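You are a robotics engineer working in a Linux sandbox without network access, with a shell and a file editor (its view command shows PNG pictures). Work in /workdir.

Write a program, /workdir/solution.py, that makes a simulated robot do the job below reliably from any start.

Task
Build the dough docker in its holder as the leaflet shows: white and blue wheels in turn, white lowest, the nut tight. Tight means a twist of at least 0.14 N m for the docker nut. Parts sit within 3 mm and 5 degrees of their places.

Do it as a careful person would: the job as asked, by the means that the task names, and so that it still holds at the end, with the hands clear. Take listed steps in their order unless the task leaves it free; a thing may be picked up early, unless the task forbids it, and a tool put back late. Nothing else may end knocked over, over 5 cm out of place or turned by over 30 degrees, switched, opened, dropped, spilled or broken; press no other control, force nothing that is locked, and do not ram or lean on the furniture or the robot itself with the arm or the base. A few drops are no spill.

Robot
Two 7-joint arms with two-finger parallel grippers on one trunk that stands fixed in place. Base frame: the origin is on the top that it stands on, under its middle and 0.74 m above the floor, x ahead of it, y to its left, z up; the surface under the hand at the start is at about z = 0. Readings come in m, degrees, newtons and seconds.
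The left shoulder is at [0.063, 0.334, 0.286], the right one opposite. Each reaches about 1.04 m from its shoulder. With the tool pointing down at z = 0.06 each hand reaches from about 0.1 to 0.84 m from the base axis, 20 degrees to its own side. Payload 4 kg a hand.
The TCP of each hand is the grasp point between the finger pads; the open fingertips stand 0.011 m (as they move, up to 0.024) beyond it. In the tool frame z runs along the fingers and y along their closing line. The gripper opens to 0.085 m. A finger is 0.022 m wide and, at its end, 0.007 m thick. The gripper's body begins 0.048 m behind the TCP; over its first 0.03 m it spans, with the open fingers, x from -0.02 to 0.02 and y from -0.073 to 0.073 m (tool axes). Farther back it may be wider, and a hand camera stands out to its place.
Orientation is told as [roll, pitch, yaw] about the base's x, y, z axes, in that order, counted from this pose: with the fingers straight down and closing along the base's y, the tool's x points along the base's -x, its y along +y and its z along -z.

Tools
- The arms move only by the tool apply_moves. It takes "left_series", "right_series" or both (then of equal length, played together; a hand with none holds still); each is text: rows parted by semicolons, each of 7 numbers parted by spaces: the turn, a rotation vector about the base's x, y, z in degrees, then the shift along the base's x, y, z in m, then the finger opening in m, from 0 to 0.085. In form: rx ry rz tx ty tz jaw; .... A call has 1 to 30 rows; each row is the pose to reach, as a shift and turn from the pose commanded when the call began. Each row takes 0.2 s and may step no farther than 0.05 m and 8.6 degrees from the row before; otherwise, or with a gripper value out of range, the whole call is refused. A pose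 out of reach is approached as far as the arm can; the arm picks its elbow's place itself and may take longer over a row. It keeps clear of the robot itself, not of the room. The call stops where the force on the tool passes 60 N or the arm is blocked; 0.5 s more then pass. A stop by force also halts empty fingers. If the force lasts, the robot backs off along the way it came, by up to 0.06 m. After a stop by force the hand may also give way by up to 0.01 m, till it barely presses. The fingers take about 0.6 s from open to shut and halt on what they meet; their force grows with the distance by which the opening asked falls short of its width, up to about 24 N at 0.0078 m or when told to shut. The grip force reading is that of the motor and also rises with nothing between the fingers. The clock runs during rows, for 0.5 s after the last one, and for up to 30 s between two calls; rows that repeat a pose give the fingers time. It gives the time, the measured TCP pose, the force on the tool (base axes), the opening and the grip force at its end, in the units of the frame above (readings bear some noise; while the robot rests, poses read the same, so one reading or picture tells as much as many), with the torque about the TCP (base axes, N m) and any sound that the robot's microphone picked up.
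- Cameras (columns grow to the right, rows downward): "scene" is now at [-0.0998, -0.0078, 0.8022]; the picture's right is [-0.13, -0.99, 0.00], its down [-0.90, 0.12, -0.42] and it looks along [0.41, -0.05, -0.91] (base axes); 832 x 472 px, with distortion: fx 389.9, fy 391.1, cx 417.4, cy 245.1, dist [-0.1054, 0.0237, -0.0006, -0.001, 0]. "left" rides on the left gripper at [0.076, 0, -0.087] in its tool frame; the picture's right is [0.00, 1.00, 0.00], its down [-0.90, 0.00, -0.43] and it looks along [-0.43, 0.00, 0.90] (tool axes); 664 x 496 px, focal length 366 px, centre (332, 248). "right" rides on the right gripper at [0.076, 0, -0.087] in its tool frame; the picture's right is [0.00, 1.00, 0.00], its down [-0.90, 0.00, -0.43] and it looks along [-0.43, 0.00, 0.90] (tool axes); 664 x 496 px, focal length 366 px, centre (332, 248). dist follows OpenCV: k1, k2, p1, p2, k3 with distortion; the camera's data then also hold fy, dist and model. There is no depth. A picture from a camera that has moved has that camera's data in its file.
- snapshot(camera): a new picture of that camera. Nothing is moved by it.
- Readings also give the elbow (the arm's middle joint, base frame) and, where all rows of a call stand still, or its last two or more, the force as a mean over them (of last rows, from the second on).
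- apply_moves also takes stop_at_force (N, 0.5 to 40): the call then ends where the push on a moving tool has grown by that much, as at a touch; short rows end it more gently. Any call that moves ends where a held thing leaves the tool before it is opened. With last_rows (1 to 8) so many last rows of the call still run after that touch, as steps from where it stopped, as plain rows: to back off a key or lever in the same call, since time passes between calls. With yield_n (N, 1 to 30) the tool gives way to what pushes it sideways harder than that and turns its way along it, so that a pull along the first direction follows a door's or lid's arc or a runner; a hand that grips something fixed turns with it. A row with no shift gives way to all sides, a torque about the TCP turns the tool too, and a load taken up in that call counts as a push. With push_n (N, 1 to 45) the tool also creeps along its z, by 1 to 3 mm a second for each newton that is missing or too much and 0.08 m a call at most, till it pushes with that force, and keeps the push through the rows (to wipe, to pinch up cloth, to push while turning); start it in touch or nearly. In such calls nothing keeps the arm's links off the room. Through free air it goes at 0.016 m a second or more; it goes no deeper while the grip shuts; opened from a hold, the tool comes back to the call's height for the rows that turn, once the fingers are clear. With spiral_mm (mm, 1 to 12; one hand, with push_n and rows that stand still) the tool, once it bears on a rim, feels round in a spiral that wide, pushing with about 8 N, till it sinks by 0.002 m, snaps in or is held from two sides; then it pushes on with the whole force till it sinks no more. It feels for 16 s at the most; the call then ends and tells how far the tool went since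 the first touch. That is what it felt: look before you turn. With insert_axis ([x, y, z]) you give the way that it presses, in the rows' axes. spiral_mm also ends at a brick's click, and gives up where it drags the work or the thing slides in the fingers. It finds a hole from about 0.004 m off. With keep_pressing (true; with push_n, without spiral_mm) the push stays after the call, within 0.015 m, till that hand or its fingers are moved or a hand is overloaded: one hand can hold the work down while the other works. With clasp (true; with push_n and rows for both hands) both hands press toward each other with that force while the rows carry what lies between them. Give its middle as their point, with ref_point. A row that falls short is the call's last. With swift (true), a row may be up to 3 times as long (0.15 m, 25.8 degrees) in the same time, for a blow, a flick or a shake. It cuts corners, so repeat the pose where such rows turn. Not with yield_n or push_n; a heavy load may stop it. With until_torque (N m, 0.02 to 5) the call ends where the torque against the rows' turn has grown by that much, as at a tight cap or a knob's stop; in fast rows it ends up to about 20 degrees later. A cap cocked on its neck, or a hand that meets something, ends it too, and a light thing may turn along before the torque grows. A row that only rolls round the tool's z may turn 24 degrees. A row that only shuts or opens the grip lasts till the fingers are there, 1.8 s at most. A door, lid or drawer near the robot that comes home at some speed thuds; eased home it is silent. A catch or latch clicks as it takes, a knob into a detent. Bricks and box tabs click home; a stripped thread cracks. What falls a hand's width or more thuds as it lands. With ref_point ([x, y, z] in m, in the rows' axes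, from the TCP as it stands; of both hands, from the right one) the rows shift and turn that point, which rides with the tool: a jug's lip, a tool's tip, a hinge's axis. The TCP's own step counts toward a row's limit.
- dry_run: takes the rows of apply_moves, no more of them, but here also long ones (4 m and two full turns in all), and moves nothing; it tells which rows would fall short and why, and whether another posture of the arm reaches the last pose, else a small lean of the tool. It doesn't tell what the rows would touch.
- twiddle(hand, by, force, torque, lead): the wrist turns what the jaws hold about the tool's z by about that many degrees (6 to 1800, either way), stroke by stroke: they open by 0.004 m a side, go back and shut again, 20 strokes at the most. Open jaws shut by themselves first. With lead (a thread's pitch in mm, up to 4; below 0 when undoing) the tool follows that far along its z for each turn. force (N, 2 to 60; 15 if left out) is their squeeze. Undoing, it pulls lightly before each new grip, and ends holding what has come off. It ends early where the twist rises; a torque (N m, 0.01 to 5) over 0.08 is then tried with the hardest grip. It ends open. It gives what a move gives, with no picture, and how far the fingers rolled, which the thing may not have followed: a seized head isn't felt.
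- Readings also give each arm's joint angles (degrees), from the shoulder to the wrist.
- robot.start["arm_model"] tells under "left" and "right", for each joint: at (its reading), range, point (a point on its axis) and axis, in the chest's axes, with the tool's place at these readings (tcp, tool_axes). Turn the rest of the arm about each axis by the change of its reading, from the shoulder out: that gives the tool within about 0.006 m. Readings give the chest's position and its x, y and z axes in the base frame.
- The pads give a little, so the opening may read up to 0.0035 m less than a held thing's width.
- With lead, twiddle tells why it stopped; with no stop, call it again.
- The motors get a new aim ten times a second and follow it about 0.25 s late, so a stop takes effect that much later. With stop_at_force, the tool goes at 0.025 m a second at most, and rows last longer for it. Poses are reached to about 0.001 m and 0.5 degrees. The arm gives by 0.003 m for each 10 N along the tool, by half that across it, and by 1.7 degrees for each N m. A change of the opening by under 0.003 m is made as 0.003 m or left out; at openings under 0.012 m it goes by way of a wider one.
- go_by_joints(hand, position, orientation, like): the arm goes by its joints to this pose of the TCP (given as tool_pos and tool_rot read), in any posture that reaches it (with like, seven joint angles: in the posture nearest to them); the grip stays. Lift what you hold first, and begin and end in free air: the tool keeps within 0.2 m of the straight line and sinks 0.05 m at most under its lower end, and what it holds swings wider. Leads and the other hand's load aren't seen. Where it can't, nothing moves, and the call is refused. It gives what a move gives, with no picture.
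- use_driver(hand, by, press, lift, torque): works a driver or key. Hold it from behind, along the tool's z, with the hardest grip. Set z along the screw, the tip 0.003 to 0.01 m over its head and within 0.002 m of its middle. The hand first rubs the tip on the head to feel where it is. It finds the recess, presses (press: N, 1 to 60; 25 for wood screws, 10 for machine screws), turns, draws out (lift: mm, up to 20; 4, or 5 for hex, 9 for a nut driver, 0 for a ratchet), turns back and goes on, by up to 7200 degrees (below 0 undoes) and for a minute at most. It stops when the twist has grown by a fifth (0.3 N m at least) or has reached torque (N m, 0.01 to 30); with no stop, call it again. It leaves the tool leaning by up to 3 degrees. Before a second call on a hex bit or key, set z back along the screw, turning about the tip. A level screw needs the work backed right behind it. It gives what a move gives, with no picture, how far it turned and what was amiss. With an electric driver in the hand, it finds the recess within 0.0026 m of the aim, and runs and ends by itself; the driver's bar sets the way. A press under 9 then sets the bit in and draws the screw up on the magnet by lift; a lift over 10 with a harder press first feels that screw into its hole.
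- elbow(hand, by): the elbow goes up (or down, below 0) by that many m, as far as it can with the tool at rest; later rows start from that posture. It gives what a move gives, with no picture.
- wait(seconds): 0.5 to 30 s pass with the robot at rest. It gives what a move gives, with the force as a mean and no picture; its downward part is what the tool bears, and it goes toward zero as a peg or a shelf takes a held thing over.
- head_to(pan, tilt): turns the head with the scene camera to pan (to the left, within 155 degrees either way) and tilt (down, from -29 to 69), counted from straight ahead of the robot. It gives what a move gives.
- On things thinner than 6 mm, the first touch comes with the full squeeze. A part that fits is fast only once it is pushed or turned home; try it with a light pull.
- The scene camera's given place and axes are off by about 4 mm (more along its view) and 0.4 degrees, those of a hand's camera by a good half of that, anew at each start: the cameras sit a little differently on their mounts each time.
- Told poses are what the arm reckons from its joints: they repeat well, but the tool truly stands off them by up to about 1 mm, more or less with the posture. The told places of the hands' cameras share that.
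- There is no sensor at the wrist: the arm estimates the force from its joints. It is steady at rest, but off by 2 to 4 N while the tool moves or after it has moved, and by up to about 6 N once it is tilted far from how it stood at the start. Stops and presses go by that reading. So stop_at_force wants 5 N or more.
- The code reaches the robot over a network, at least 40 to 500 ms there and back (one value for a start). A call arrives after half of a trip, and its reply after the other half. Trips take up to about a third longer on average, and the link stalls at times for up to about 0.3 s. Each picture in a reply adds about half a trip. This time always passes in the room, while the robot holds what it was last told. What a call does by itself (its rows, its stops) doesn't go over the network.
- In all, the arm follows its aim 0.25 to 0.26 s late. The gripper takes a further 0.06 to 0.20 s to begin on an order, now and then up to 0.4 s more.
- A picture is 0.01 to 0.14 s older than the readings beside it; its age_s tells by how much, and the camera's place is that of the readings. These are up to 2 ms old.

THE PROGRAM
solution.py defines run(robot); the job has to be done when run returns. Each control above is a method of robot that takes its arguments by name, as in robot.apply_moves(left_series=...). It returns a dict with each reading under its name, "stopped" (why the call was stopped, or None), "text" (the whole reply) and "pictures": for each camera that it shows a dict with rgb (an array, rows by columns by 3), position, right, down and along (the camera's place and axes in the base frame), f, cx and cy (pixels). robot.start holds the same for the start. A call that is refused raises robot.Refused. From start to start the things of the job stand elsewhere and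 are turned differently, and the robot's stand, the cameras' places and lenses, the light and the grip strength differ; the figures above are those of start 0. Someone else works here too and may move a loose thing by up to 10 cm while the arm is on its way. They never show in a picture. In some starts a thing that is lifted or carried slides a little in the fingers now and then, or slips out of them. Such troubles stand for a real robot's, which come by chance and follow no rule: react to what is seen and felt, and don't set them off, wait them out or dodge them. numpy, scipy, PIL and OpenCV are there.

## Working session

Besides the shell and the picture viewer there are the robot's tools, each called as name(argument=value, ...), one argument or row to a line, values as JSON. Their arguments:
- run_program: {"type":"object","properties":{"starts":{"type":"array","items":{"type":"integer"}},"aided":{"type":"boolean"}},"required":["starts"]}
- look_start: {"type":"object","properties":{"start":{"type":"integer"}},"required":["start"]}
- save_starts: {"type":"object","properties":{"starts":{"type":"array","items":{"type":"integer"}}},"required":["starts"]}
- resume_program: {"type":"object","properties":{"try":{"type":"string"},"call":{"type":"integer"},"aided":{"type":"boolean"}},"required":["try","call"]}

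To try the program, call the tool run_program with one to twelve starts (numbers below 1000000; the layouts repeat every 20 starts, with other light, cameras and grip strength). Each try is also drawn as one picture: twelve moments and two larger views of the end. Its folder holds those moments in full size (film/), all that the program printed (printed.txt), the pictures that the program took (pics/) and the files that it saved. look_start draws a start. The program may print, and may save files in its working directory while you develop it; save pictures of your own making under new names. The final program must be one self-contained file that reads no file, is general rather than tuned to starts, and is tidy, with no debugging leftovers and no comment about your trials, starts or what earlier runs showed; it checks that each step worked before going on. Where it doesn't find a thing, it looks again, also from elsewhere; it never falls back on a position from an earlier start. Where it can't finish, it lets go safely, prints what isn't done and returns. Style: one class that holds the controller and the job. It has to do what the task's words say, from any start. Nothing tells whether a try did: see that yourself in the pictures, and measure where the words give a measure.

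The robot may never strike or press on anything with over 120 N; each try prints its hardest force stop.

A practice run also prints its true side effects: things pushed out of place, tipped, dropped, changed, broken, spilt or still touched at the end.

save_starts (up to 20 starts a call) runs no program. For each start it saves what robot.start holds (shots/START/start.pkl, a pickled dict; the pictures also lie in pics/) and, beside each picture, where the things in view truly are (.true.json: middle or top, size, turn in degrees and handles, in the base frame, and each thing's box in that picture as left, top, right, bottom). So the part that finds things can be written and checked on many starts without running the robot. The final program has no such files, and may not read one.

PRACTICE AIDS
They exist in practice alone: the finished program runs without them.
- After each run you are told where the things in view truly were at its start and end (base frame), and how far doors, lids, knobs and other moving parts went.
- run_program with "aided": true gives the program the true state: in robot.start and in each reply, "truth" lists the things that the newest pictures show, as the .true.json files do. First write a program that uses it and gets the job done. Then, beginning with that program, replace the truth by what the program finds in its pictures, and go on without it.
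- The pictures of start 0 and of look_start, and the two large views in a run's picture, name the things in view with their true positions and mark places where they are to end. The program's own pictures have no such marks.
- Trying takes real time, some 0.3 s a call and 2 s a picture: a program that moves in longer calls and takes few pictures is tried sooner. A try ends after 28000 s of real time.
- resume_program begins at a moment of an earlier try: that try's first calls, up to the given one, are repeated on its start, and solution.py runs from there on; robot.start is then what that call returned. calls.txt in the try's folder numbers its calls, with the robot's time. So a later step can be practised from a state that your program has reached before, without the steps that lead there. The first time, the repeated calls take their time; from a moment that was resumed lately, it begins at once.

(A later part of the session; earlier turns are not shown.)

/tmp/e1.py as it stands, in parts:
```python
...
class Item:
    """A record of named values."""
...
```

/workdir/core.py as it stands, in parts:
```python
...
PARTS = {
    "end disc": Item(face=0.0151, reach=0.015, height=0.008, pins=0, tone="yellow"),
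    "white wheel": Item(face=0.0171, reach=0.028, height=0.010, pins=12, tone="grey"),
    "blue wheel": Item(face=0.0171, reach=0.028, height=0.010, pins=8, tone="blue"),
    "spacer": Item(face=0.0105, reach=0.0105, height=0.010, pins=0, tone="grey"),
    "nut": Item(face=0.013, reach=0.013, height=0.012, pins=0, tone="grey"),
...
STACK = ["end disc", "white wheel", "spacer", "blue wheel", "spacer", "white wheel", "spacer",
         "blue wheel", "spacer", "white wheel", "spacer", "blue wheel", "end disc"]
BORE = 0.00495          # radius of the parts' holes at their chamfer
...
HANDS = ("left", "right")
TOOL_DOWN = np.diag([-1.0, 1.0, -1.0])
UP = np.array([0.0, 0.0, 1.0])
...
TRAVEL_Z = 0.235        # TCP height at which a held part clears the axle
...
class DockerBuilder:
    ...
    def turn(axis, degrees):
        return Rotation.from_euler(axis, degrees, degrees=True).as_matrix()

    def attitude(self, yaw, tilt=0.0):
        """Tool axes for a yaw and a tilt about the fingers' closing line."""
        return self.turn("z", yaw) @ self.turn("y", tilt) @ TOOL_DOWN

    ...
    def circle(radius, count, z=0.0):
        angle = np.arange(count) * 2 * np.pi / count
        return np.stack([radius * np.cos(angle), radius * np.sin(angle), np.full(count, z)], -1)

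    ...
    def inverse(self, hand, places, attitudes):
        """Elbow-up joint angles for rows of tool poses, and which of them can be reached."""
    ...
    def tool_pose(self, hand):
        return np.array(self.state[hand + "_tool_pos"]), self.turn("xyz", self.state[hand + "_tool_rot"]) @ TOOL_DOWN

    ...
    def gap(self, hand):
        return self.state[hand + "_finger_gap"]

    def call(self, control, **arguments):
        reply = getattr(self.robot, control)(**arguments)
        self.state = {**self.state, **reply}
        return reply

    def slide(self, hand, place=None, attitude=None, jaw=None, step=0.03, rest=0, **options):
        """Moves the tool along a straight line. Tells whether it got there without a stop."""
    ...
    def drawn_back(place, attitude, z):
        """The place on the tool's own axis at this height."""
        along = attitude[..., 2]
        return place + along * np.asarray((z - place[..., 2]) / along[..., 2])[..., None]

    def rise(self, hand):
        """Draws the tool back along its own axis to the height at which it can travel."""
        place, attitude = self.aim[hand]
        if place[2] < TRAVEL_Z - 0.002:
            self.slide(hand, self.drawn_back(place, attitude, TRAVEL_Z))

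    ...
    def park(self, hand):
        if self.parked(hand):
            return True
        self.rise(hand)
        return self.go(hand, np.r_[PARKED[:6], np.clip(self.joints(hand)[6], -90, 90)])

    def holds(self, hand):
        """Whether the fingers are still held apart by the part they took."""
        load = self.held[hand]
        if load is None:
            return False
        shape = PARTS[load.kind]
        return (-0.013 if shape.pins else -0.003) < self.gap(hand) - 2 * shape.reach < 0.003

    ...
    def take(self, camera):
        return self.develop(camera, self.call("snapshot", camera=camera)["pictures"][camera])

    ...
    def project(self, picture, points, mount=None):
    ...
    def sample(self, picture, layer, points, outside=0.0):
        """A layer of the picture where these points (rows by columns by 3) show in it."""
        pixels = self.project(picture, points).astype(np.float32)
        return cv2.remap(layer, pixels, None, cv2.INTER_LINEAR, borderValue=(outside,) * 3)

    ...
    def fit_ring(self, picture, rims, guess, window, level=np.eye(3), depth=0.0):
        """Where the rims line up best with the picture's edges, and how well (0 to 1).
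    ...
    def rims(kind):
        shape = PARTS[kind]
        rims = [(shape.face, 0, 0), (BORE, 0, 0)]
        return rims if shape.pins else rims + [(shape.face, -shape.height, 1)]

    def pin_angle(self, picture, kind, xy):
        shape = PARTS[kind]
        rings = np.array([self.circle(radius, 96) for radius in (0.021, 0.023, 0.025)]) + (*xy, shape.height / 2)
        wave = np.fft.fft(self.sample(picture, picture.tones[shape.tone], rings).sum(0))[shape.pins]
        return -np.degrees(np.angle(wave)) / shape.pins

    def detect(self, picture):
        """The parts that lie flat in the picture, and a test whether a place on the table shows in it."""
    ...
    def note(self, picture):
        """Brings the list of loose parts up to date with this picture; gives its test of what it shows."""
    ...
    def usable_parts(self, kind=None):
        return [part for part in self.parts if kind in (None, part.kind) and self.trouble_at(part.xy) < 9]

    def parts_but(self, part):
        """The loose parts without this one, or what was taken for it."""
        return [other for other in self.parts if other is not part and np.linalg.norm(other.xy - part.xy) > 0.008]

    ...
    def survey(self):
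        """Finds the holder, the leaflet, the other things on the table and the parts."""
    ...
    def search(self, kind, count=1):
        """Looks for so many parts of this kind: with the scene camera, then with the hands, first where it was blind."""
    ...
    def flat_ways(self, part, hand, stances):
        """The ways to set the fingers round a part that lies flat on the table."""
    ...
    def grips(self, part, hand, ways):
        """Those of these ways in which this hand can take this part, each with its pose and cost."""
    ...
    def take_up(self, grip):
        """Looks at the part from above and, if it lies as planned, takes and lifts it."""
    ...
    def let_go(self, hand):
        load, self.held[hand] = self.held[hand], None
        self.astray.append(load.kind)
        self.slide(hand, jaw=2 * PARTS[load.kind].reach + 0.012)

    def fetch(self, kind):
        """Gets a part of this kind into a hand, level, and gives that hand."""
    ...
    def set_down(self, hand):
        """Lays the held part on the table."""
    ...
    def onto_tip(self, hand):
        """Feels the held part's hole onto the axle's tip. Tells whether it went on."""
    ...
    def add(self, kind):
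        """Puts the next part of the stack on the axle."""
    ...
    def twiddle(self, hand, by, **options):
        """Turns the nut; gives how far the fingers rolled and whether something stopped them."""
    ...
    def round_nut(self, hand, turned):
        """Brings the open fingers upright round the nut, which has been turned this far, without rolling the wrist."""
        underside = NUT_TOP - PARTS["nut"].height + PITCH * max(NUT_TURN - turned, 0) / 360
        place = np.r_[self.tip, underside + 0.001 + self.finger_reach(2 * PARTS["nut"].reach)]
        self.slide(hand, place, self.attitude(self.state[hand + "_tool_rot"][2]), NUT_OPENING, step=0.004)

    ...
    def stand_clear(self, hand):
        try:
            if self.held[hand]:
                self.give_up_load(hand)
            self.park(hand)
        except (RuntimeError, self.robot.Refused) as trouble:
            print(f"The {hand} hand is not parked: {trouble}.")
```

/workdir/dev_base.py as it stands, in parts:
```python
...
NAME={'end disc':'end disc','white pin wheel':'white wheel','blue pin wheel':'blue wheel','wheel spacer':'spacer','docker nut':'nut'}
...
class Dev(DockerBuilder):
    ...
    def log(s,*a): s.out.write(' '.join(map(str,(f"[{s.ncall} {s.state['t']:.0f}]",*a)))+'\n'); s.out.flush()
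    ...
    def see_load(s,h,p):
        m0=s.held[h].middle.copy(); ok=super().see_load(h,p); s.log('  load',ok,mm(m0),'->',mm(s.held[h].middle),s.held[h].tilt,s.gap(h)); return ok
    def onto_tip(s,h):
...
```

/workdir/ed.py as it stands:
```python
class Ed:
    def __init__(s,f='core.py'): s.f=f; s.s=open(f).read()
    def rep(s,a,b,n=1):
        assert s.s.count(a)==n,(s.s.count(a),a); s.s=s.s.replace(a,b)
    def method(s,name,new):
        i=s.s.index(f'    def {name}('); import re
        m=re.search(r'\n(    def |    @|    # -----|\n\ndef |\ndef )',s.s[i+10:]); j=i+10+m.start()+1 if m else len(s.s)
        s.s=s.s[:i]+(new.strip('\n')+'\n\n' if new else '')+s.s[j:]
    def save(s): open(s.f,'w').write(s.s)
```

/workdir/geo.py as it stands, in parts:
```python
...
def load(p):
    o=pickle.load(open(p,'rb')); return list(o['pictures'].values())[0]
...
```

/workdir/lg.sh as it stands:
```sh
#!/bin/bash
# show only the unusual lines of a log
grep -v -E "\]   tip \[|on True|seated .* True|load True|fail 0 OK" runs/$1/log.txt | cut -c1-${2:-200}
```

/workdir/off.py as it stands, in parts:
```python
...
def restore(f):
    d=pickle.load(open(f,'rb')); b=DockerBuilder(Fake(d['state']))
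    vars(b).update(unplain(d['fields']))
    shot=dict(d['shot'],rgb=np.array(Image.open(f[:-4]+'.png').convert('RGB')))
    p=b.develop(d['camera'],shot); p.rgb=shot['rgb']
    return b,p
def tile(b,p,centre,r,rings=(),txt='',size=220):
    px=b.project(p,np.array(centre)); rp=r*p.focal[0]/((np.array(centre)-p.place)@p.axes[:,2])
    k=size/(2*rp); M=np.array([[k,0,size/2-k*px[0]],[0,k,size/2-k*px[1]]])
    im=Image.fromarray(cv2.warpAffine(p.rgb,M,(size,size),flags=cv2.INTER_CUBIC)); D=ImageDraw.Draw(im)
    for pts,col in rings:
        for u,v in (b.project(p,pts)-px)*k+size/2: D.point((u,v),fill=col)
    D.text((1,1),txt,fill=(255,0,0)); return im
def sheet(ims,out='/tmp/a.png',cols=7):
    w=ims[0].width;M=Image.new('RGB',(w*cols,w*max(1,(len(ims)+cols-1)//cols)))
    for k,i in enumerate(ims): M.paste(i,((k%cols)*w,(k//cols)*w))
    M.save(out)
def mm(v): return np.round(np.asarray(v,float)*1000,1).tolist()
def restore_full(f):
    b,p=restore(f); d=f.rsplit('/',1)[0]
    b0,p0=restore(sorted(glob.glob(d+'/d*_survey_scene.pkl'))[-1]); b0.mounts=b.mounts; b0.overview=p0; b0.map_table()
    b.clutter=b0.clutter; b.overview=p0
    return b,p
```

```bash
cd /workdir && cat > t38.py <<'E'
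from off import *
ims=[]
for n in ['016_start47/d0050','017_start104/d0047','017_start106/d0225','015_start28/d0251','017_start108/d0118','017_start100/d0047','017_start103/d0047','017_start108/d0243']:
    b,p=restore(glob.glob(f'runs/{n}*.pkl')[0]); h=p.camera; load=b.held[h]; pl,at=b.tool_pose(h); fits=[]
    for change in np.arange(-12,13,3):
      for roll in np.arange(-12,13,2):
        level = at @ b.turn('x',roll) @ b.attitude(0, load.tilt+change).T; half = level[:, 2] * PARTS[load.kind].height/2
        top, fit = b.fit_ring(p, b.rims(load.kind), pl + at @ load.middle + half,(0.005, 0.002), level, depth=0.006)
        fits.append((fit,change,roll,top,level,half))
    f=max(fits,key=lambda f:f[0]); f0=[x for x in fits if x[1]==0 and x[2]==0][0]
    print(n,round(f0[0],2),'->',round(f[0],2),f[1],f[2],mm(at.T@(f[3]-f[5]-pl)),b.gap(h))
    ims.append(tile(b,p,f[3],0.036,[(f[3]+b.circle(r,60)@f[4].T,(255,0,0)) for r in (0.0171,BORE)],size=330,txt=n))
sheet(ims,cols=4)
E
time python3 t38.py
```

```text
016_start47/d0050 0.28 -> 0.52 0 8 [0.0, -0.5, 14.1] 0.0544
017_start104/d0047 0.32 -> 0.57 0 8 [0.4, -0.2, 13.4] 0.0549
017_start106/d0225 0.33 -> 0.51 0 6 [0.1, -0.4, 14.1] 0.0549
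015_start28/d0251 0.37 -> 0.5 0 4 [-0.6, -0.2, 14.8] 0.0528
017_start108/d0118 0.37 -> 0.37 0 0 [-0.3, 0.1, 16.6] 0.0548
017_start100/d0047 0.37 -> 0.43 0 -4 [-0.2, 0.2, 14.1] 0.0548
017_start103/d0047 0.38 -> 0.51 0 4 [-0.0, -0.1, 14.1] 0.0549
017_start108/d0243 0.39 -> 0.5 0 -4 [-0.6, 0.0, 14.6] 0.0528
real	0m21.525s
user	0m22.293s
sys	0m0.503s
```

View /tmp/a.png

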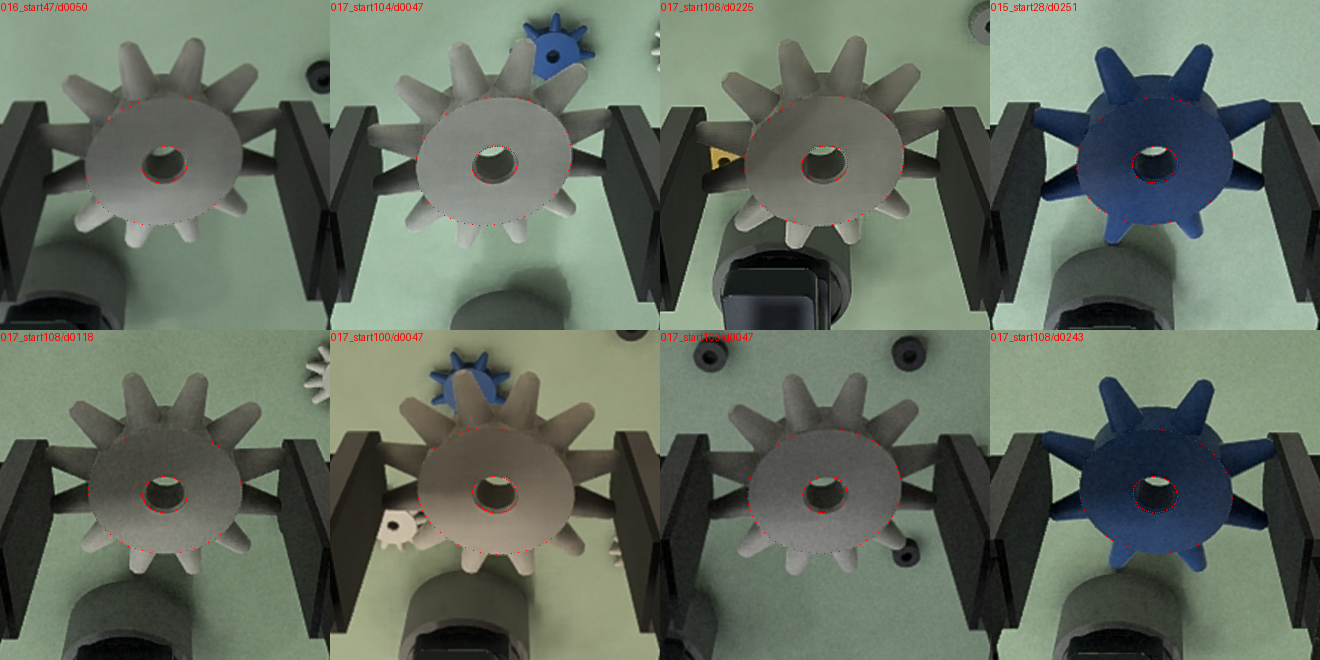

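```bash
cd /workdir && cat > e.py <<'E'
from ed import Ed
e=Ed()
e.rep('''    def attitude(self, yaw, tilt=0.0):
        """Tool axes for a yaw and a tilt about the fingers' closing line."""
        return self.turn("z", yaw) @ self.turn("y", tilt) @ TOOL_DOWN
''','''    def attitude(self, yaw, tilt=0.0, roll=0.0):
        """Tool axes for a yaw, a tilt about the fingers' closing line and a roll that lowers one finger."""
        return self.turn("xyz", (roll, tilt, yaw)) @ TOOL_DOWN
''')
e.method('see_load','''
    def see_load(self, hand, picture):
        """Measures how the held part sits in the fingers. Tells whether it was seen."""
        load, (place, attitude) = self.held[hand], self.tool_pose(hand)

        def measure(change, roll):
            level = attitude @ self.attitude(0, load.tilt + change, roll).T
            half = level[:, 2] * PARTS[load.kind].height / 2
            top, fit = self.fit_ring(picture, self.rims(load.kind), place + attitude @ load.middle + half,
                                     (0.009, 0.002), level, depth=0.008)
            return fit + 0.06 * (change == 0) + 0.02 * (roll == 0), change, roll, top - half

        # A wheel's pins may ride up one of the pads.
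        fit, change, roll, middle = max(measure(0, roll) for roll in (range(-12, 13, 2) if PARTS[load.kind].pins else [0]))
        if fit < 0.58:
            fit, change, roll, middle = max(measure(change, roll) for change in range(-27, 28, 3))
        if fit < 0.36:
            # Laid down at this slant, it falls flat however it sits in the fingers.
            load.tilt = 40.0
            return False
        load.tilt, load.roll, load.middle = load.tilt + change, roll, attitude.T @ (middle - place)
        return True
''')
e.rep('''            attitude = self.attitude(180, load.tilt)
''','''            attitude = self.attitude(180, load.tilt, load.roll)
''')
e.rep('''            if sunk > 0.003 and self.holds(hand):
''','''            if sunk > (0.004 if load.kind == "nut" else 0.0065) and self.holds(hand):
''')
e.save()
E
python3 e.py; sed -i 's/s.held\[h\].tilt,s.gap(h)); return ok/s.held[h].tilt,getattr(s.held[h],"roll",None),s.gap(h)); return ok/' dev_base.py; cat > t37.py <<'E'
from off import *
from multiprocessing import Pool
import collections
def one(f):
    b,p=restore(f); h=p.camera; load=b.held[h]; m=load.middle.copy(); t=load.tilt
    ok=b.see_load(h,p)
    return (f[5:23],load.kind,ok,float(load.tilt-t),getattr(load,'roll',None),mm(load.middle-m))
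R=Pool(2).map(one,sorted(glob.glob('runs/01[2567]_*/d*_onto_tip_*.pkl')))
for k in PARTS:
    print(k,collections.Counter((r[2],r[3],r[4]) for r in R if r[1]==k).most_common(), np.std([r[5] for r in R if r[1]==k],0).round(2), np.mean([r[5] for r in R if r[1]==k],0).round(2))
print([r for r in R if r[3] or np.abs(r[5]).max()>2.5])
E
time python3 t37.py
```

```text
end disc [((True, 0.0, 0), 75)] [0.56 0.5  0.7 ] [-0.69  0.07  1.19]
white wheel [((True, 0.0, 0), 95), ((True, 0.0, 2), 9), ((True, 0.0, -2), 8), ((True, 0.0, -4), 3), ((True, 0.0, 8), 2), ((True, 0.0, 4), 1), ((True, 0.0, 6), 1)] [0.5  0.53 0.76] [-0.3   0.07  0.2 ]
blue wheel [((True, 0.0, 0), 87), ((True, 0.0, -2), 10), ((True, 0.0, 2), 10), ((True, 0.0, -4), 2), ((True, 0.0, 4), 2)] [0.56 0.52 0.62] [-0.36  0.14  0.52]
spacer [((True, 0.0, 0), 185)] [0.55 0.53 0.59] [-0.62  0.13  0.91]
nut [((True, 0.0, 0), 32)] [0.72 0.55 0.37] [-0.34  0.19  0.4 ]
[('015_start24/d0133_', 'spacer', True, 0.0, 0, [-1.4, 0.1, 2.6]), ('015_start32/d0170_', 'spacer', True, 0.0, 0, [-0.3, 0.4, 2.6]), ('017_start103/d0265', 'end disc', True, 0.0, 0, [-1.3, 0.4, 2.9]), ('017_start104/d0047', 'white wheel', True, 0.0, 8, [-0.3, -0.2, -2.8])]
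real	2m10.343s
user	4m4.405s
sys	0m12.353s
```

```bash
cd /workdir && cat > e.py <<'E'
from ed import Ed
e=Ed()
e.rep('''        usable = self.inverse(hand, spots, self.attitude(180))[1] & (free > 0.04)
        spots = spots[usable][np.argsort(cost[usable])]
''','''        usable = free > 0.04
        for z in (0.0, TRAVEL_Z):
            usable &= self.inverse(hand, spots + z * UP, self.attitude(180))[1]
        spots = spots[usable][np.argsort(cost[usable])]
''')
e.save()
E
python3 e.py; cat > xflip.py <<'E'
import os
def start_no():
    import re
    return int(re.search(r'start(\d+)',os.getcwd()).group(1))
class Flip(Dev):
    def truth(s,name):
        s.who='t'; s.call('snapshot',camera='scene'); return [(mm(t['centre']),t['tilt']) for t in s.state['truth'] if NAME.get(t['name'])==name]
    def measure_twist(s,h):
        t=super().measure_twist(h); s.log('TWIST',t); return t
def run(robot):
    b=Flip(robot)
    try:
        b.survey()
        if start_no()==104:
            for k in STACK[:4]: b.add(k)
        else:
            for i in range(6):
                h=b.fetch('nut'); b.held[h].tilt=0.0
                # regrip at a slant and lay it down the other way
                b.set_down(h); part=b.parts[-1]
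                b.note(b.take(h)); part=b.usable_parts('nut')[0]
                g=min((g for hh in [h] for g in b.grips(part,hh,b.flat_ways(part,hh,[(45,0),(-45,0)]))),key=lambda g:g.cost)
                if not b.take_up(g): continue
                b.held[h].tilt=-g.tilt; b.held[h].middle[2]+=0.004
                b.set_down(h); b.parts=[p for p in b.parts if p.kind!='nut']; b.search('nut')
                for hh in HANDS: b.park(hh)
                T=b.truth('nut'); b.log('NUT',T)
                if T and T[0][1]>170: break
            h=b.fetch('nut'); b.onto_tip(h); b.let_go(h); b.round_nut(h,0); b.slide(h,jaw=0)
            b.slide(h,b.aim[h][0]-0.004*UP,step=0.001,stop_at_force=5)
            for k in range(3): b.twiddle(h,300,torque=0.2); b.round_nut(h,300*k+300); b.slide(h,jaw=0)
            b.slide(h,jaw=0.04); b.rise(h); b.park(h); b.log('NUT',b.truth('nut'))
    except Exception: print(traceback.format_exc()[-600:]); b.log(traceback.format_exc())
    for h in HANDS: b.stand_clear(h)
E
cp solution.py last_ok.py; cat core.py dev_base.py xflip.py > solution.py
```

```text
(no output)
```

run_program(
  starts=[104,7,19],
  aided=true,
)

```text
start 104: the program ran to its end; ended at 142 s after 89 calls; force stops 0; side effects: none; picture: runs/018_start104/film.png
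truly, at the start (base frame, m): end disc middle [0.158, -0.126, 0.004], turned 110.0 degrees; white pin wheel middle [0.363, 0.141, 0.005], turned 133.0 degrees; wheel spacer middle [0.488, 0.045, 0.005], turned 93.0 degrees; blue pin wheel middle [0.273, -0.025, 0.005], turned -3.0 degrees; wheel spacer middle [0.455, -0.045, 0.005], turned -124.0 degrees; white pin wheel middle [0.465, 0.117, 0.005], turned -92.0 degrees; wheel spacer middle [0.317, -0.266, 0.005], turned 126.0 degrees; blue pin wheel middle [0.141, 0.202, 0.005], turned -155.0 degrees; wheel spacer middle [0.235, -0.189, 0.005], turned 14.0 degrees; white pin wheel middle [0.279, -0.116, 0.005], turned 131.0 degrees; wheel spacer middle [0.22, -0.263, 0.005], turned -74.0 degrees; blue pin wheel middle [0.365, 0.28, 0.005], turned -172.0 degrees; end disc middle [0.258, 0.16, 0.004], turned 98.0 degrees; docker nut middle [0.341, -0.209, 0.006], turned 46.0 degrees; docker frame middle [0.395, -0.072, 0.097], turned -90.0 degrees; leaflet middle [0.62, 0.011, 0.133], turned -91.0 degrees
truly, at the end (base frame, m): white pin wheel middle [0.363, 0.141, 0.005], turned 133.0 degrees; blue pin wheel middle [0.395, 0.018, 0.071], turned -24.0 degrees; wheel spacer middle [0.455, -0.045, 0.005], turned -124.0 degrees; white pin wheel middle [0.395, 0.018, 0.051], turned -104.0 degrees; wheel spacer middle [0.317, -0.266, 0.005], turned 126.0 degrees; blue pin wheel middle [0.141, 0.202, 0.005], turned -155.0 degrees; wheel spacer middle [0.235, -0.189, 0.005], turned 14.0 degrees; white pin wheel middle [0.279, -0.116, 0.005], turned 131.0 degrees; wheel spacer middle [0.22, -0.263, 0.005], turned -74.0 degrees; blue pin wheel middle [0.365, 0.28, 0.005], turned -172.0 degrees; end disc middle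 [0.258, 0.16, 0.004], turned 98.0 degrees; docker nut middle [0.341, -0.209, 0.006], turned 46.0 degrees

start 7: the program ran to its end; ended at 291 s after 106 calls; force stops 0; side effects: none; picture: runs/018_start7/film.png
truly, at the start (base frame, m): end disc middle [0.168, -0.356, 0.004], turned 78.0 degrees; white pin wheel middle [0.109, -0.067, 0.005], turned 78.0 degrees; wheel spacer middle [0.333, -0.367, 0.005], turned -40.0 degrees; blue pin wheel middle [0.23, 0.188, 0.005], turned -179.0 degrees; wheel spacer middle [0.149, 0.094, 0.005], turned -106.0 degrees; white pin wheel middle [0.363, 0.025, 0.005], turned -38.0 degrees; wheel spacer middle [0.295, -0.093, 0.005], turned 149.0 degrees; blue pin wheel middle [0.486, 0.189, 0.005], turned -161.0 degrees; wheel spacer middle [0.201, -0.188, 0.005], turned -112.0 degrees; white pin wheel middle [0.055, 0.136, 0.005], turned -112.0 degrees; wheel spacer middle [0.255, -0.344, 0.005], turned 77.0 degrees; blue pin wheel middle [0.468, 0.076, 0.005], turned 27.0 degrees; end disc middle [0.24, -0.012, 0.004], turned -169.0 degrees; docker nut middle [0.259, -0.252, 0.006], turned 97.0 degrees; docker frame middle [0.345, -0.172, 0.097], turned -90.0 degrees; leaflet middle [0.562, -0.197, 0.133], turned -87.0 degrees
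truly, at the end (base frame, m): end disc middle [0.168, -0.356, 0.004], turned 78.0 degrees; white pin wheel middle [0.109, -0.067, 0.005], turned 78.0 degrees; wheel spacer middle [0.333, -0.367, 0.005], turned -40.0 degrees; blue pin wheel middle [0.23, 0.188, 0.005], turned -179.0 degrees; wheel spacer middle [0.149, 0.094, 0.005], turned -106.0 degrees; white pin wheel middle [0.363, 0.025, 0.005], turned -38.0 degrees; wheel spacer middle [0.295, -0.093, 0.005], turned 149.0 degrees; blue pin wheel middle [0.486, 0.189, 0.005], turned -161.0 degrees; wheel spacer middle [0.201, -0.188, 0.005], turned -112.0 degrees; white pin wheel middle [0.055, 0.136, 0.005], turned -112.0 degrees; wheel spacer middle [0.255, -0.344, 0.005], turned 77.0 degrees; blue pin wheel middle [0.468, 0.076, 0.005], turned 27.0 degrees; end disc middle [0.24, -0.012, 0.004], turned -169.0 degrees; docker nut middle [0.345, -0.082, 0.176], turned -109.0 degrees

start 19: the program ran to its end; ended at 800 s after 409 calls; force stops 0; side effects: none; picture: runs/018_start19/film.png
truly, at the start (base frame, m): end disc middle [0.196, -0.204, 0.004], turned 126.0 degrees; white pin wheel middle [0.26, -0.119, 0.005], turned 100.0 degrees; wheel spacer middle [0.282, 0.059, 0.005], turned -60.0 degrees; blue pin wheel middle [0.301, 0.274, 0.005], turned -96.0 degrees; wheel spacer middle [0.091, -0.151, 0.005], turned -143.0 degrees; white pin wheel middle [0.391, 0.151, 0.005], turned -8.0 degrees; wheel spacer middle [0.136, -0.163, 0.005], turned 87.0 degrees; blue pin wheel middle [0.249, 0.145, 0.005], turned -2.0 degrees; wheel spacer middle [0.235, 0.036, 0.005], turned 87.0 degrees; white pin wheel middle [0.125, 0.209, 0.005], turned -33.0 degrees; wheel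 spacer middle [0.268, -0.239, 0.005], turned -72.0 degrees; blue pin wheel middle [0.442, 0.291, 0.005], turned -112.0 degrees; end disc middle [0.132, -0.288, 0.004], turned 2.0 degrees; docker nut middle [0.148, 0.017, 0.006], turned -119.0 degrees; leaflet middle [0.558, -0.003, 0.133], turned -89.0 degrees; docker frame middle [0.345, -0.072, 0.097], turned -90.0 degrees
truly, at the end (base frame, m): end disc middle [0.196, -0.204, 0.004], turned 126.0 degrees; white pin wheel middle [0.26, -0.119, 0.005], turned 100.0 degrees; wheel spacer middle [0.282, 0.059, 0.005], turned -60.0 degrees; blue pin wheel middle [0.301, 0.274, 0.005], turned -96.0 degrees; wheel spacer middle [0.091, -0.151, 0.005], turned -143.0 degrees; white pin wheel middle [0.391, 0.151, 0.005], turned -8.0 degrees; wheel spacer middle [0.136, -0.163, 0.005], turned 87.0 degrees; blue pin wheel middle [0.249, 0.145, 0.005], turned -2.0 degrees; wheel spacer middle [0.235, 0.036, 0.005], turned 87.0 degrees; white pin wheel middle [0.125, 0.209, 0.005], turned -33.0 degrees; wheel spacer middle [0.268, -0.239, 0.005], turned -72.0 degrees; blue pin wheel middle [0.442, 0.291, 0.005], turned -112.0 degrees; end disc middle [0.132, -0.288, 0.004], turned 2.0 degrees; docker nut middle [0.16, -0.031, 0.006], turned -32.0 degrees
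Traceback (most recent call last):
  File "solution.py", line 1437, in run
    b.note(b.take(h)); part=b.usable_parts('nut')[0]
                            ~~~~~~~~~~~~~~~~~~~~~^^^
IndexError: list index out of range
```

```bash
cd /workdir && cp last_ok.py solution.py; grep load runs/018_start104/log.txt; for s in 7 19; do echo == $s; ./lg.sh 018_start$s 170 | grep -v -E "calibrated|force changed|truth|survey" | head -40; done; grep -A2 "take .*nut" runs/018_start7/log.txt | grep -E "take|load"
```

```text
[30 62]   load True [-0.2, 0.0, 21.2] -> [-1.2, -0.0, 22.7] 0 0 0.0288
[47 84]   load True [1.0, -0.0, 16.2] -> [0.6, -0.1, 16.7] 0 0 0.0549
[64 106]   load True [0.1, 0.0, 20.7] -> [-0.8, -0.1, 21.6] 0 0 0.0208
[81 129]   load True [0.3, 0.0, 16.1] -> [-0.6, 0.3, 16.9] 0 0 0.0527
== 7
[27 66] SET DOWN left
[41 103] SET DOWN left
[46 122] SEARCH nut 1
[67 162] SET DOWN left
[72 179] search -> True
[74 183] NUT [([366.0, 142.0, 6.0], 180)]
[77 188] take left nut [370.0, 150.0] moved [-4.7, -7.2] yaw -150 tilt 0 room 54 fail 0 no 0.0376
[94 228]    twiddle   [0.3445, -0.0822, 0.1976] [0.1, 1.6, -2.0] ['fingers rolled: 300.0', 'strokes: 3']
[94 228]   tw real 31 [-0.3, 0.06, -0.12] [0.2, 0.0, 60.1] 0.0399
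[97 252]    twiddle   [0.3433, -0.0825, 0.1969] [2.4, -0.4, -1.4] ['fingers rolled: 300.0', 'strokes: 3']
[97 252]   tw real 33 [-0.03, 0.42, -0.08] [0.2, -0.2, -60.2] 0.0388
[100 284]    twiddle   [0.3436, -0.0819, 0.1952] [1.8, 2.7, -0.7] ['fingers rolled: 300.0', 'strokes: 3']
[100 284]   tw real 41 [-0.5, 0.25, 0.01] [0.2, 0.0, 0.0] 0.0388
[106 291] NUT [([345.0, -82.0, 176.0], 180)]
== 19
[26 55] take left nut [146.6, 18.3] moved [0.6, -0.4] yaw -170 tilt 0 room 22 fail 1 no 0.0376
[28 58] take left nut [147.2, 17.9] moved [0.0, 0.0] yaw 150 tilt 0 room 25 fail 2 no 0.0376
[28 58] SEARCH nut 1
[34 69] search -> True
[37 74] take left nut [82.0, -20.9] moved [0.0, 0.0] yaw 180 tilt -25 room 13 fail 1 no 0.0384
[37 74] SEARCH nut 1
[43 85] search -> True
[46 91] take left nut [82.1, -21.0] moved [0.0, 0.0] yaw 160 tilt -25 room 15 fail 2 no 0.0379
[46 91] SEARCH nut 1
[52 103] search -> True
[60 116] take left nut [82.4, -21.1] moved [0.7, 0.9] yaw 140 tilt -25 room 11 fail 2 OK 0.0264
[60 116] SET DOWN left
[73 138] SET DOWN left
[82 155] take left nut [160.5, -28.8] moved [0.0, 0.0] yaw -140 tilt -45 room 15 fail 1 no 0.0379
[82 155] SEARCH nut 1
[85 161] search -> True
[93 175] take left nut [161.3, -28.6] moved [-0.9, -0.7] yaw 173 tilt 0 room 35 fail 1 OK 0.0256
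[93 175] SET DOWN left
[102 192] take left nut [160.5, -28.7] moved [0.0, 0.0] yaw -140 tilt -45 room 14 fail 2 no 0.0379
[102 192] SEARCH nut 1
[105 198] search -> True
[113 212] take left nut [161.3, -28.6] moved [-1.1, -0.5] yaw 173 tilt 0 room 35 fail 2 OK 0.0264
[113 212] SET DOWN left
[122 230] take left nut [161.1, -28.7] moved [0.0, 0.0] yaw -140 tilt -45 room 15 fail 3 no 0.0384
[122 230] SEARCH nut 1
[144 271] SET DOWN left
[168 315] SET DOWN left
[192 360] SET DOWN left
[227 431] SET DOWN left
[259 491] SET DOWN left
[327 634] SET DOWN left
[353 682]    apply_moves STOP row 4 (left hand): the held thing left the tool; the commanded pose is now the measured one [0.1596, -0.03, 0.1376] [-0.1, -0.3, 0.2] []
[375 717] SET DOWN left
[394 768] search -> True
[402 784] SET DOWN left
[408 795] Traceback (most recent call last):
  File "solution.py", line 1437, in run
    b.note(b.take(h)); part=b.usable_parts('nut')[0]
                            ~~~~~~~~~~~~~~~~~~~~~^^^
IndexError: list index out of range
[27 66] take left nut [257.7, -251.1] moved [0.3, 0.3] yaw 50 tilt 0 room 12 fail 0 OK 0.0269
[41 103] take left nut [189.8, -269.4] moved [-0.0, -0.1] yaw 80 tilt 45 room 41 fail 0 OK 0.0269
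[77 188] take left nut [370.0, 150.0] moved [-4.7, -7.2] yaw -150 tilt 0 room 54 fail 0 no 0.0376
[84 196] take left nut [365.3, 142.8] moved [-0.3, 0.0] yaw -130 tilt 0 room 52 fail 0 OK 0.0264
[87 199]   load True [0.3, 0.0, 19.8] -> [-0.8, -1.1, 19.7] 0 0 0.0264
```

```bash
cd /workdir && cat > t39.py <<'E'
from off import *
fs=sorted(glob.glob('runs/018_start19/d*_left.pkl')); ims=[]
for f in fs[:48]:
    d=pickle.load(open(f,'rb')); T=[t for t in d['state']['truth'] if t['name']=='docker nut']
    if not T or T[0]['centre'][2]>0.01: continue
    b,p=restore(f); c=np.array(T[0]['centre'])+0.006*UP
    px=b.project(p,c)
    if not((px>20).all() and (px<np.array(p.size[::-1])-20).all()): continue
    F=[x for x in b.detect(p)[0] if np.linalg.norm(x.xy-c[:2])<0.012]
    ring=(c+b.circle(0.009,24))[None]
    txt=f"{f.split('/d')[1][:9]} g{b.sample(p,p.tones['grey'],ring).mean():.2f} t{b.sample(p,p.tones['table'],ring).mean():.2f}\n"+' '.join(f"{x.kind} {x.contrast:.2f}" for x in F)+f"\nring {b.fit_ring(p,b.rims('nut'),c,0.003)[1]:.2f}"
    ims.append(tile(b,p,c,0.035,txt=txt,size=190))
sheet(ims[:40],cols=8)
E
python3 t39.py
```

```text
(no output)
```

View /tmp/a.png

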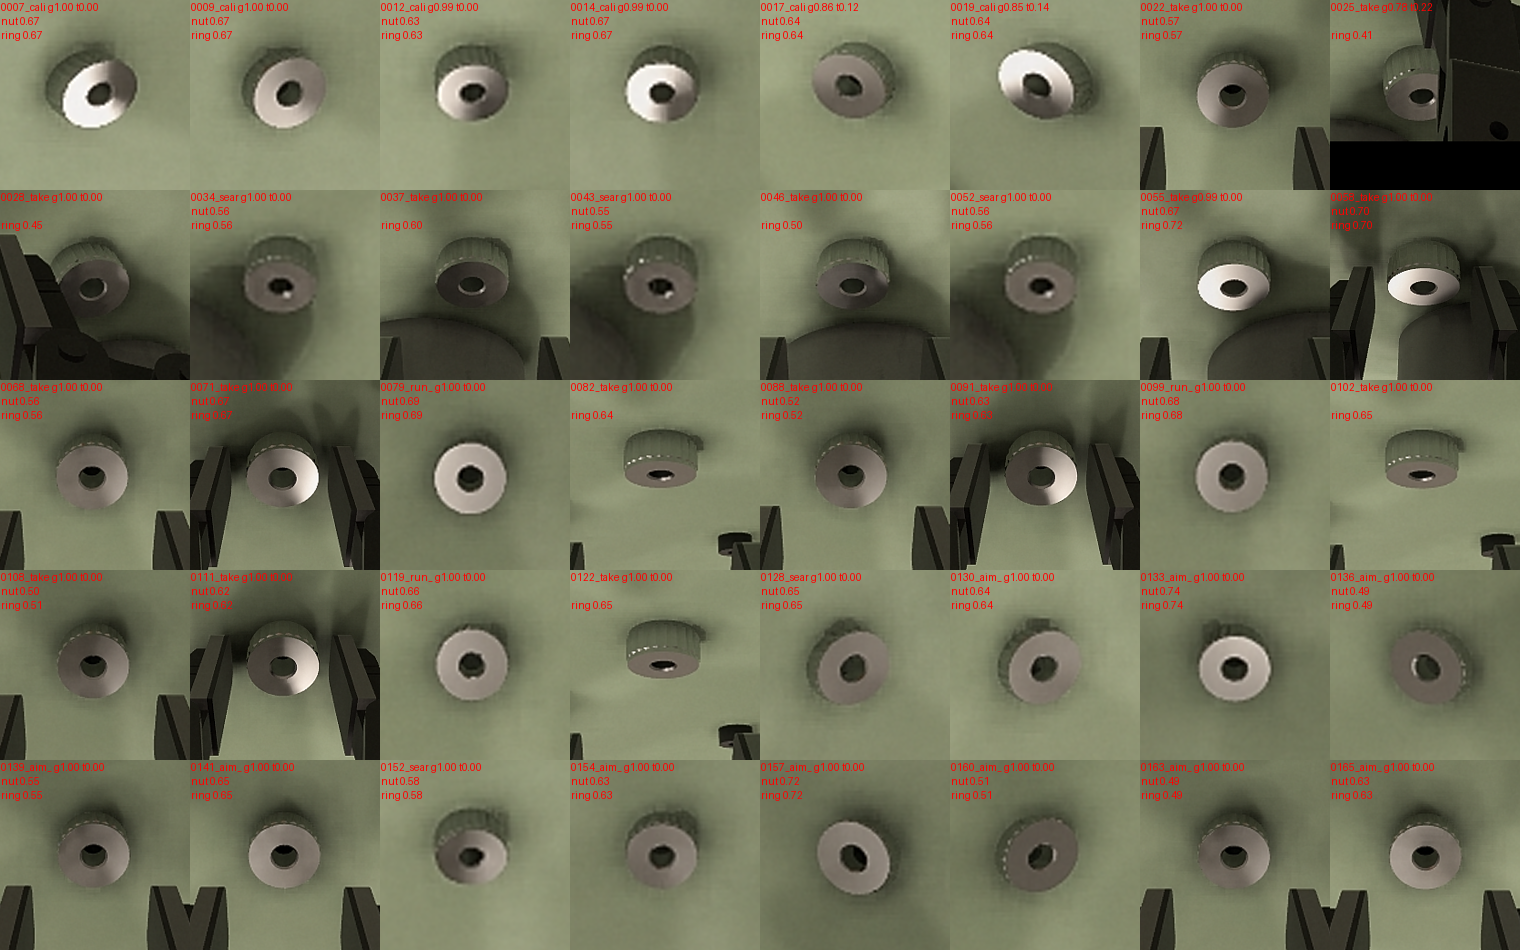

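```bash
cd /workdir && cat > e.py <<'E'
from ed import Ed
e=Ed()
e.rep('''    def usable_parts(self, kind=None):
''','''    def recognise(self, picture, part):
        """Brings this part up to date with a close picture, by its rims if need be. Tells whether it shows there."""
        shape, part.range = PARTS[part.kind], np.inf
        self.note(picture)
        if part.range == np.inf:
            top, contrast = self.fit_ring(picture, self.rims(part.kind), np.r_[part.xy, part.top], 0.005)
            face = self.sample(picture, picture.tones[shape.tone], (top + self.circle(0.008, 24))[None]).mean()
            if contrast < 0.42 or face < 0.6:
                return False
            part.xy, part.range = top[:2], np.linalg.norm(top - picture.place)
            part.angle = self.pin_angle(picture, part.kind, part.xy)
            self.parts = self.parts_but(part) + [part]
        return True

    def usable_parts(self, kind=None):
''')
e.rep('''        part.range = np.inf
        picture = self.take(hand)
        self.note(picture)
        if part.range == np.inf:
''','''        picture = self.take(hand)
        if not self.recognise(picture, part):
''')
e.rep('''        return -np.degrees(np.angle(wave)) / shape.pins
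''','''        return -np.degrees(np.angle(wave)) / shape.pins if shape.pins else 0.0
''')
e.rep('''            part.angle = self.pin_angle(picture, part.kind, part.xy) if PARTS[part.kind].pins else 0.0
''','''            part.angle = self.pin_angle(picture, part.kind, part.xy)
''')
e.rep('''                    self.parts.append(Item(kind=kind, xy=xy, top=PARTS[kind].height, angle=0.0, range=np.inf))
''','''                    self.parts.append(Item(kind=kind, xy=xy, top=PARTS[kind].height, angle=0.0, range=np.inf))
                    self.mishaps = [mishap for mishap in self.mishaps if np.linalg.norm(mishap.xy - xy) > 0.03]
''')
e.save()
E
python3 e.py; cat > t40.py <<'E'
# rim fallback: right kind vs wrong kind vs empty place, on the hover pictures
from off import *
from multiprocessing import Pool
def one(f):
    b,p=restore(f); h=p.camera; pl,at=b.tool_pose(h)
    if pl[2]<0.055: return []
    F=b.detect(p)[0]; aim=b.drawn_back(pl,at,0.01)[:2]
    F=[x for x in F if np.linalg.norm(x.xy-aim)<0.02]
    out=[]
    def test(kind,xy):
        sh=PARTS[kind]; top,c=b.fit_ring(p,b.rims(kind),np.r_[xy,sh.height],0.005)
        return c*(b.sample(p,p.tones[sh.tone],(top+b.circle(0.008,24))[None]).mean()>0.6)
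    for x in F[:1]:
        for k in PARTS: out.append((x.kind,k,test(k,x.xy+0.002)))
        for k in PARTS: out.append(('off',k,max(test(k,x.xy+d) for d in np.array([(0.015,0),(0,-0.03)]))))
    return out
R=sum(Pool(2).map(one,sorted(glob.glob('runs/017_*/d*_take_up_*.pkl'))),[])
for a in list(PARTS)+['off']:
    print(a,{k:np.percentile([r[2] for r in R if r[:2]==(a,k)],[0,50,100]).round(2).tolist() for k in PARTS})
E
time python3 t40.py
```

```text
end disc {'end disc': [0.67, 0.75, 0.8], 'white wheel': [0.0, 0.0, 0.0], 'blue wheel': [0.0, 0.0, 0.0], 'spacer': [0.0, 0.0, 0.0], 'nut': [0.0, 0.0, 0.0]}
white wheel {'end disc': [0.0, 0.0, 0.0], 'white wheel': [0.43, 0.47, 0.55], 'blue wheel': [0.0, 0.0, 0.0], 'spacer': [0.12, 0.16, 0.22], 'nut': [0.08, 0.17, 0.22]}
blue wheel {'end disc': [0.0, 0.0, 0.0], 'white wheel': [0.0, 0.0, 0.0], 'blue wheel': [0.48, 0.58, 0.72], 'spacer': [0.0, 0.0, 0.0], 'nut': [0.0, 0.0, 0.0]}
spacer {'end disc': [0.0, 0.0, 0.0], 'white wheel': [0.21, 0.38, 0.51], 'blue wheel': [0.0, 0.0, 0.0], 'spacer': [0.5, 0.69, 0.8], 'nut': [0.23, 0.38, 0.49]}
nut {'end disc': [0.0, 0.0, 0.0], 'white wheel': [0.19, 0.43, 0.48], 'blue wheel': [0.0, 0.0, 0.0], 'spacer': [0.19, 0.28, 0.34], 'nut': [0.38, 0.66, 0.71]}
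off {'end disc': [0.0, 0.0, 0.32], 'white wheel': [0.0, 0.0, 0.22], 'blue wheel': [0.0, 0.0, 0.16], 'spacer': [0.0, 0.0, 0.29], 'nut': [0.0, 0.0, 0.31]}
real	0m56.076s
user	1m46.361s
sys	0m4.403s
```

```bash
cd /workdir && cat > e.py <<'E'
from ed import Ed
e=Ed()
e.method('recognise','''
    def recognise(self, picture, part):
        """Brings this part up to date with a close picture, by its rims if need be. Tells whether it shows there."""
        tone, part.range = PARTS[part.kind].tone, np.inf
        self.note(picture)
        if part.range == np.inf:
            fits = {kind: self.fit_ring(picture, self.rims(kind), np.r_[part.xy, shape.height], 0.005)
                    for kind, shape in PARTS.items() if shape.tone == tone}
            kind, (top, contrast) = max(fits.items(), key=lambda fit: fit[1][1])
            if contrast < 0.4 or self.sample(picture, picture.tones[tone], top + self.circle(0.008, 24)[None]).mean() < 0.6:
                return False
            vars(part).update(kind=kind, xy=top[:2], top=top[2], angle=self.pin_angle(picture, kind, top[:2]),
                              range=np.linalg.norm(top - picture.place))
            self.parts = self.parts_but(part) + [part]
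        return True
''')
e.save()
E
python3 e.py; cat > t41.py <<'E'
from off import *
for n in ('0037','0046','0082','0102','0028'):
    b,p=restore_full(glob.glob(f'runs/018_start19/d{n}*.pkl')[0]); part=b.usable_parts('nut')[0]; x=part.xy.copy()
    print(n,b.recognise(p,part),part.kind,mm(x),mm(part.xy),part.top,len(b.parts))
E
python3 t41.py; awk 'length>120' core.py | wc -l; python3 -m pyflakes core.py 2>&1 | head
```

```text
0037 True nut [82.0, -20.9] [83.5, -20.7] 0.012 14
0046 True nut [82.1, -21.0] [83.3, -20.7] 0.012 14
0082 True nut [160.5, -28.8] [160.0, -29.7] 0.012 14
0102 True nut [160.5, -28.7] [159.9, -29.3] 0.012 14
0028 False nut [147.2, 17.9] [147.2, 17.9] 0.012 13
11
python3.13: No module named pyflakes
```

```bash
cd /workdir && awk 'length>120{print NR": "$0}' core.py; cat > t42.py <<'E'
import ast,re
s=open('core.py').read(); T=ast.parse(s)
names=[n.name for n in ast.walk(T) if isinstance(n,ast.FunctionDef)]+[t.id for n in T.body if isinstance(n,ast.Assign) for x in n.targets for t in ast.walk(x) if isinstance(t,ast.Name)]+[a.asname or a.name for n in T.body if isinstance(n,(ast.Import,ast.ImportFrom)) for a in n.names]
print([n for n in names if len(re.findall(r'\b'+n+r'\b',s))<2])
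for f in ast.walk(T):
    if isinstance(f,ast.FunctionDef):
        st={n.id for n in ast.walk(f) if isinstance(n,ast.Name) and isinstance(n.ctx,ast.Store)}|{a.arg for a in f.args.args}
        ld={n.id for n in ast.walk(f) if isinstance(n,ast.Name) and isinstance(n.ctx,ast.Load)}
        if st-ld-{'_','self'}: print(f.name,st-ld)
E
python3 t42.py
```

```text
472:         hulls = [middle + (radius + 0.002) * ball for middles, radii in picture.bodies for middle, radius in zip(middles, radii)
695:         fit = 0.3 * facing * edge(top + BORE * ring, way) + 0.3 * tone(outline(shape.face - 0.002, shape.height - 0.004))
698:             return fit + 0.7 * edge(top + shape.face * ring, way) + 0.4 * np.minimum(tone(middle + 0.022 * ring) - 0.4, 0)
699:         sides = middle + np.array([[-1], [-1], [1], [1]]) * shape.face * across + np.array([[-1], [1]] * 2) * axis * 0.002
722:                 fits += np.concatenate([self.pose_fit(picture, edges, kind, chunk) for chunk in np.array_split(poses, 8)])
780:             if contrast < 0.4 or self.sample(picture, picture.tones[tone], top + self.circle(0.008, 24)[None]).mean() < 0.6:
883:         """Looks for so many parts of this kind: with the scene camera, then with the hands, first where it was blind."""
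1000:                      steady=ways[i].steady, room=room[i], failed=failed[i], cost=seconds + ways[i].cost + 60 * failed[i])
1016:             options = [grip for part in parts for hand in HANDS for grip in self.grips(part, hand, ways(part, hand, stances))]
1030:         first = self.best_grip([part for part in parts if urgent(part) and not self.trouble_at(part.xy)], self.flat_ways)
1187:         fit, change, roll, middle = max(measure(0, roll) for roll in (range(-12, 13, 2) if PARTS[load.kind].pins else [0]))
['__init__', 'build', 'minimize']
```

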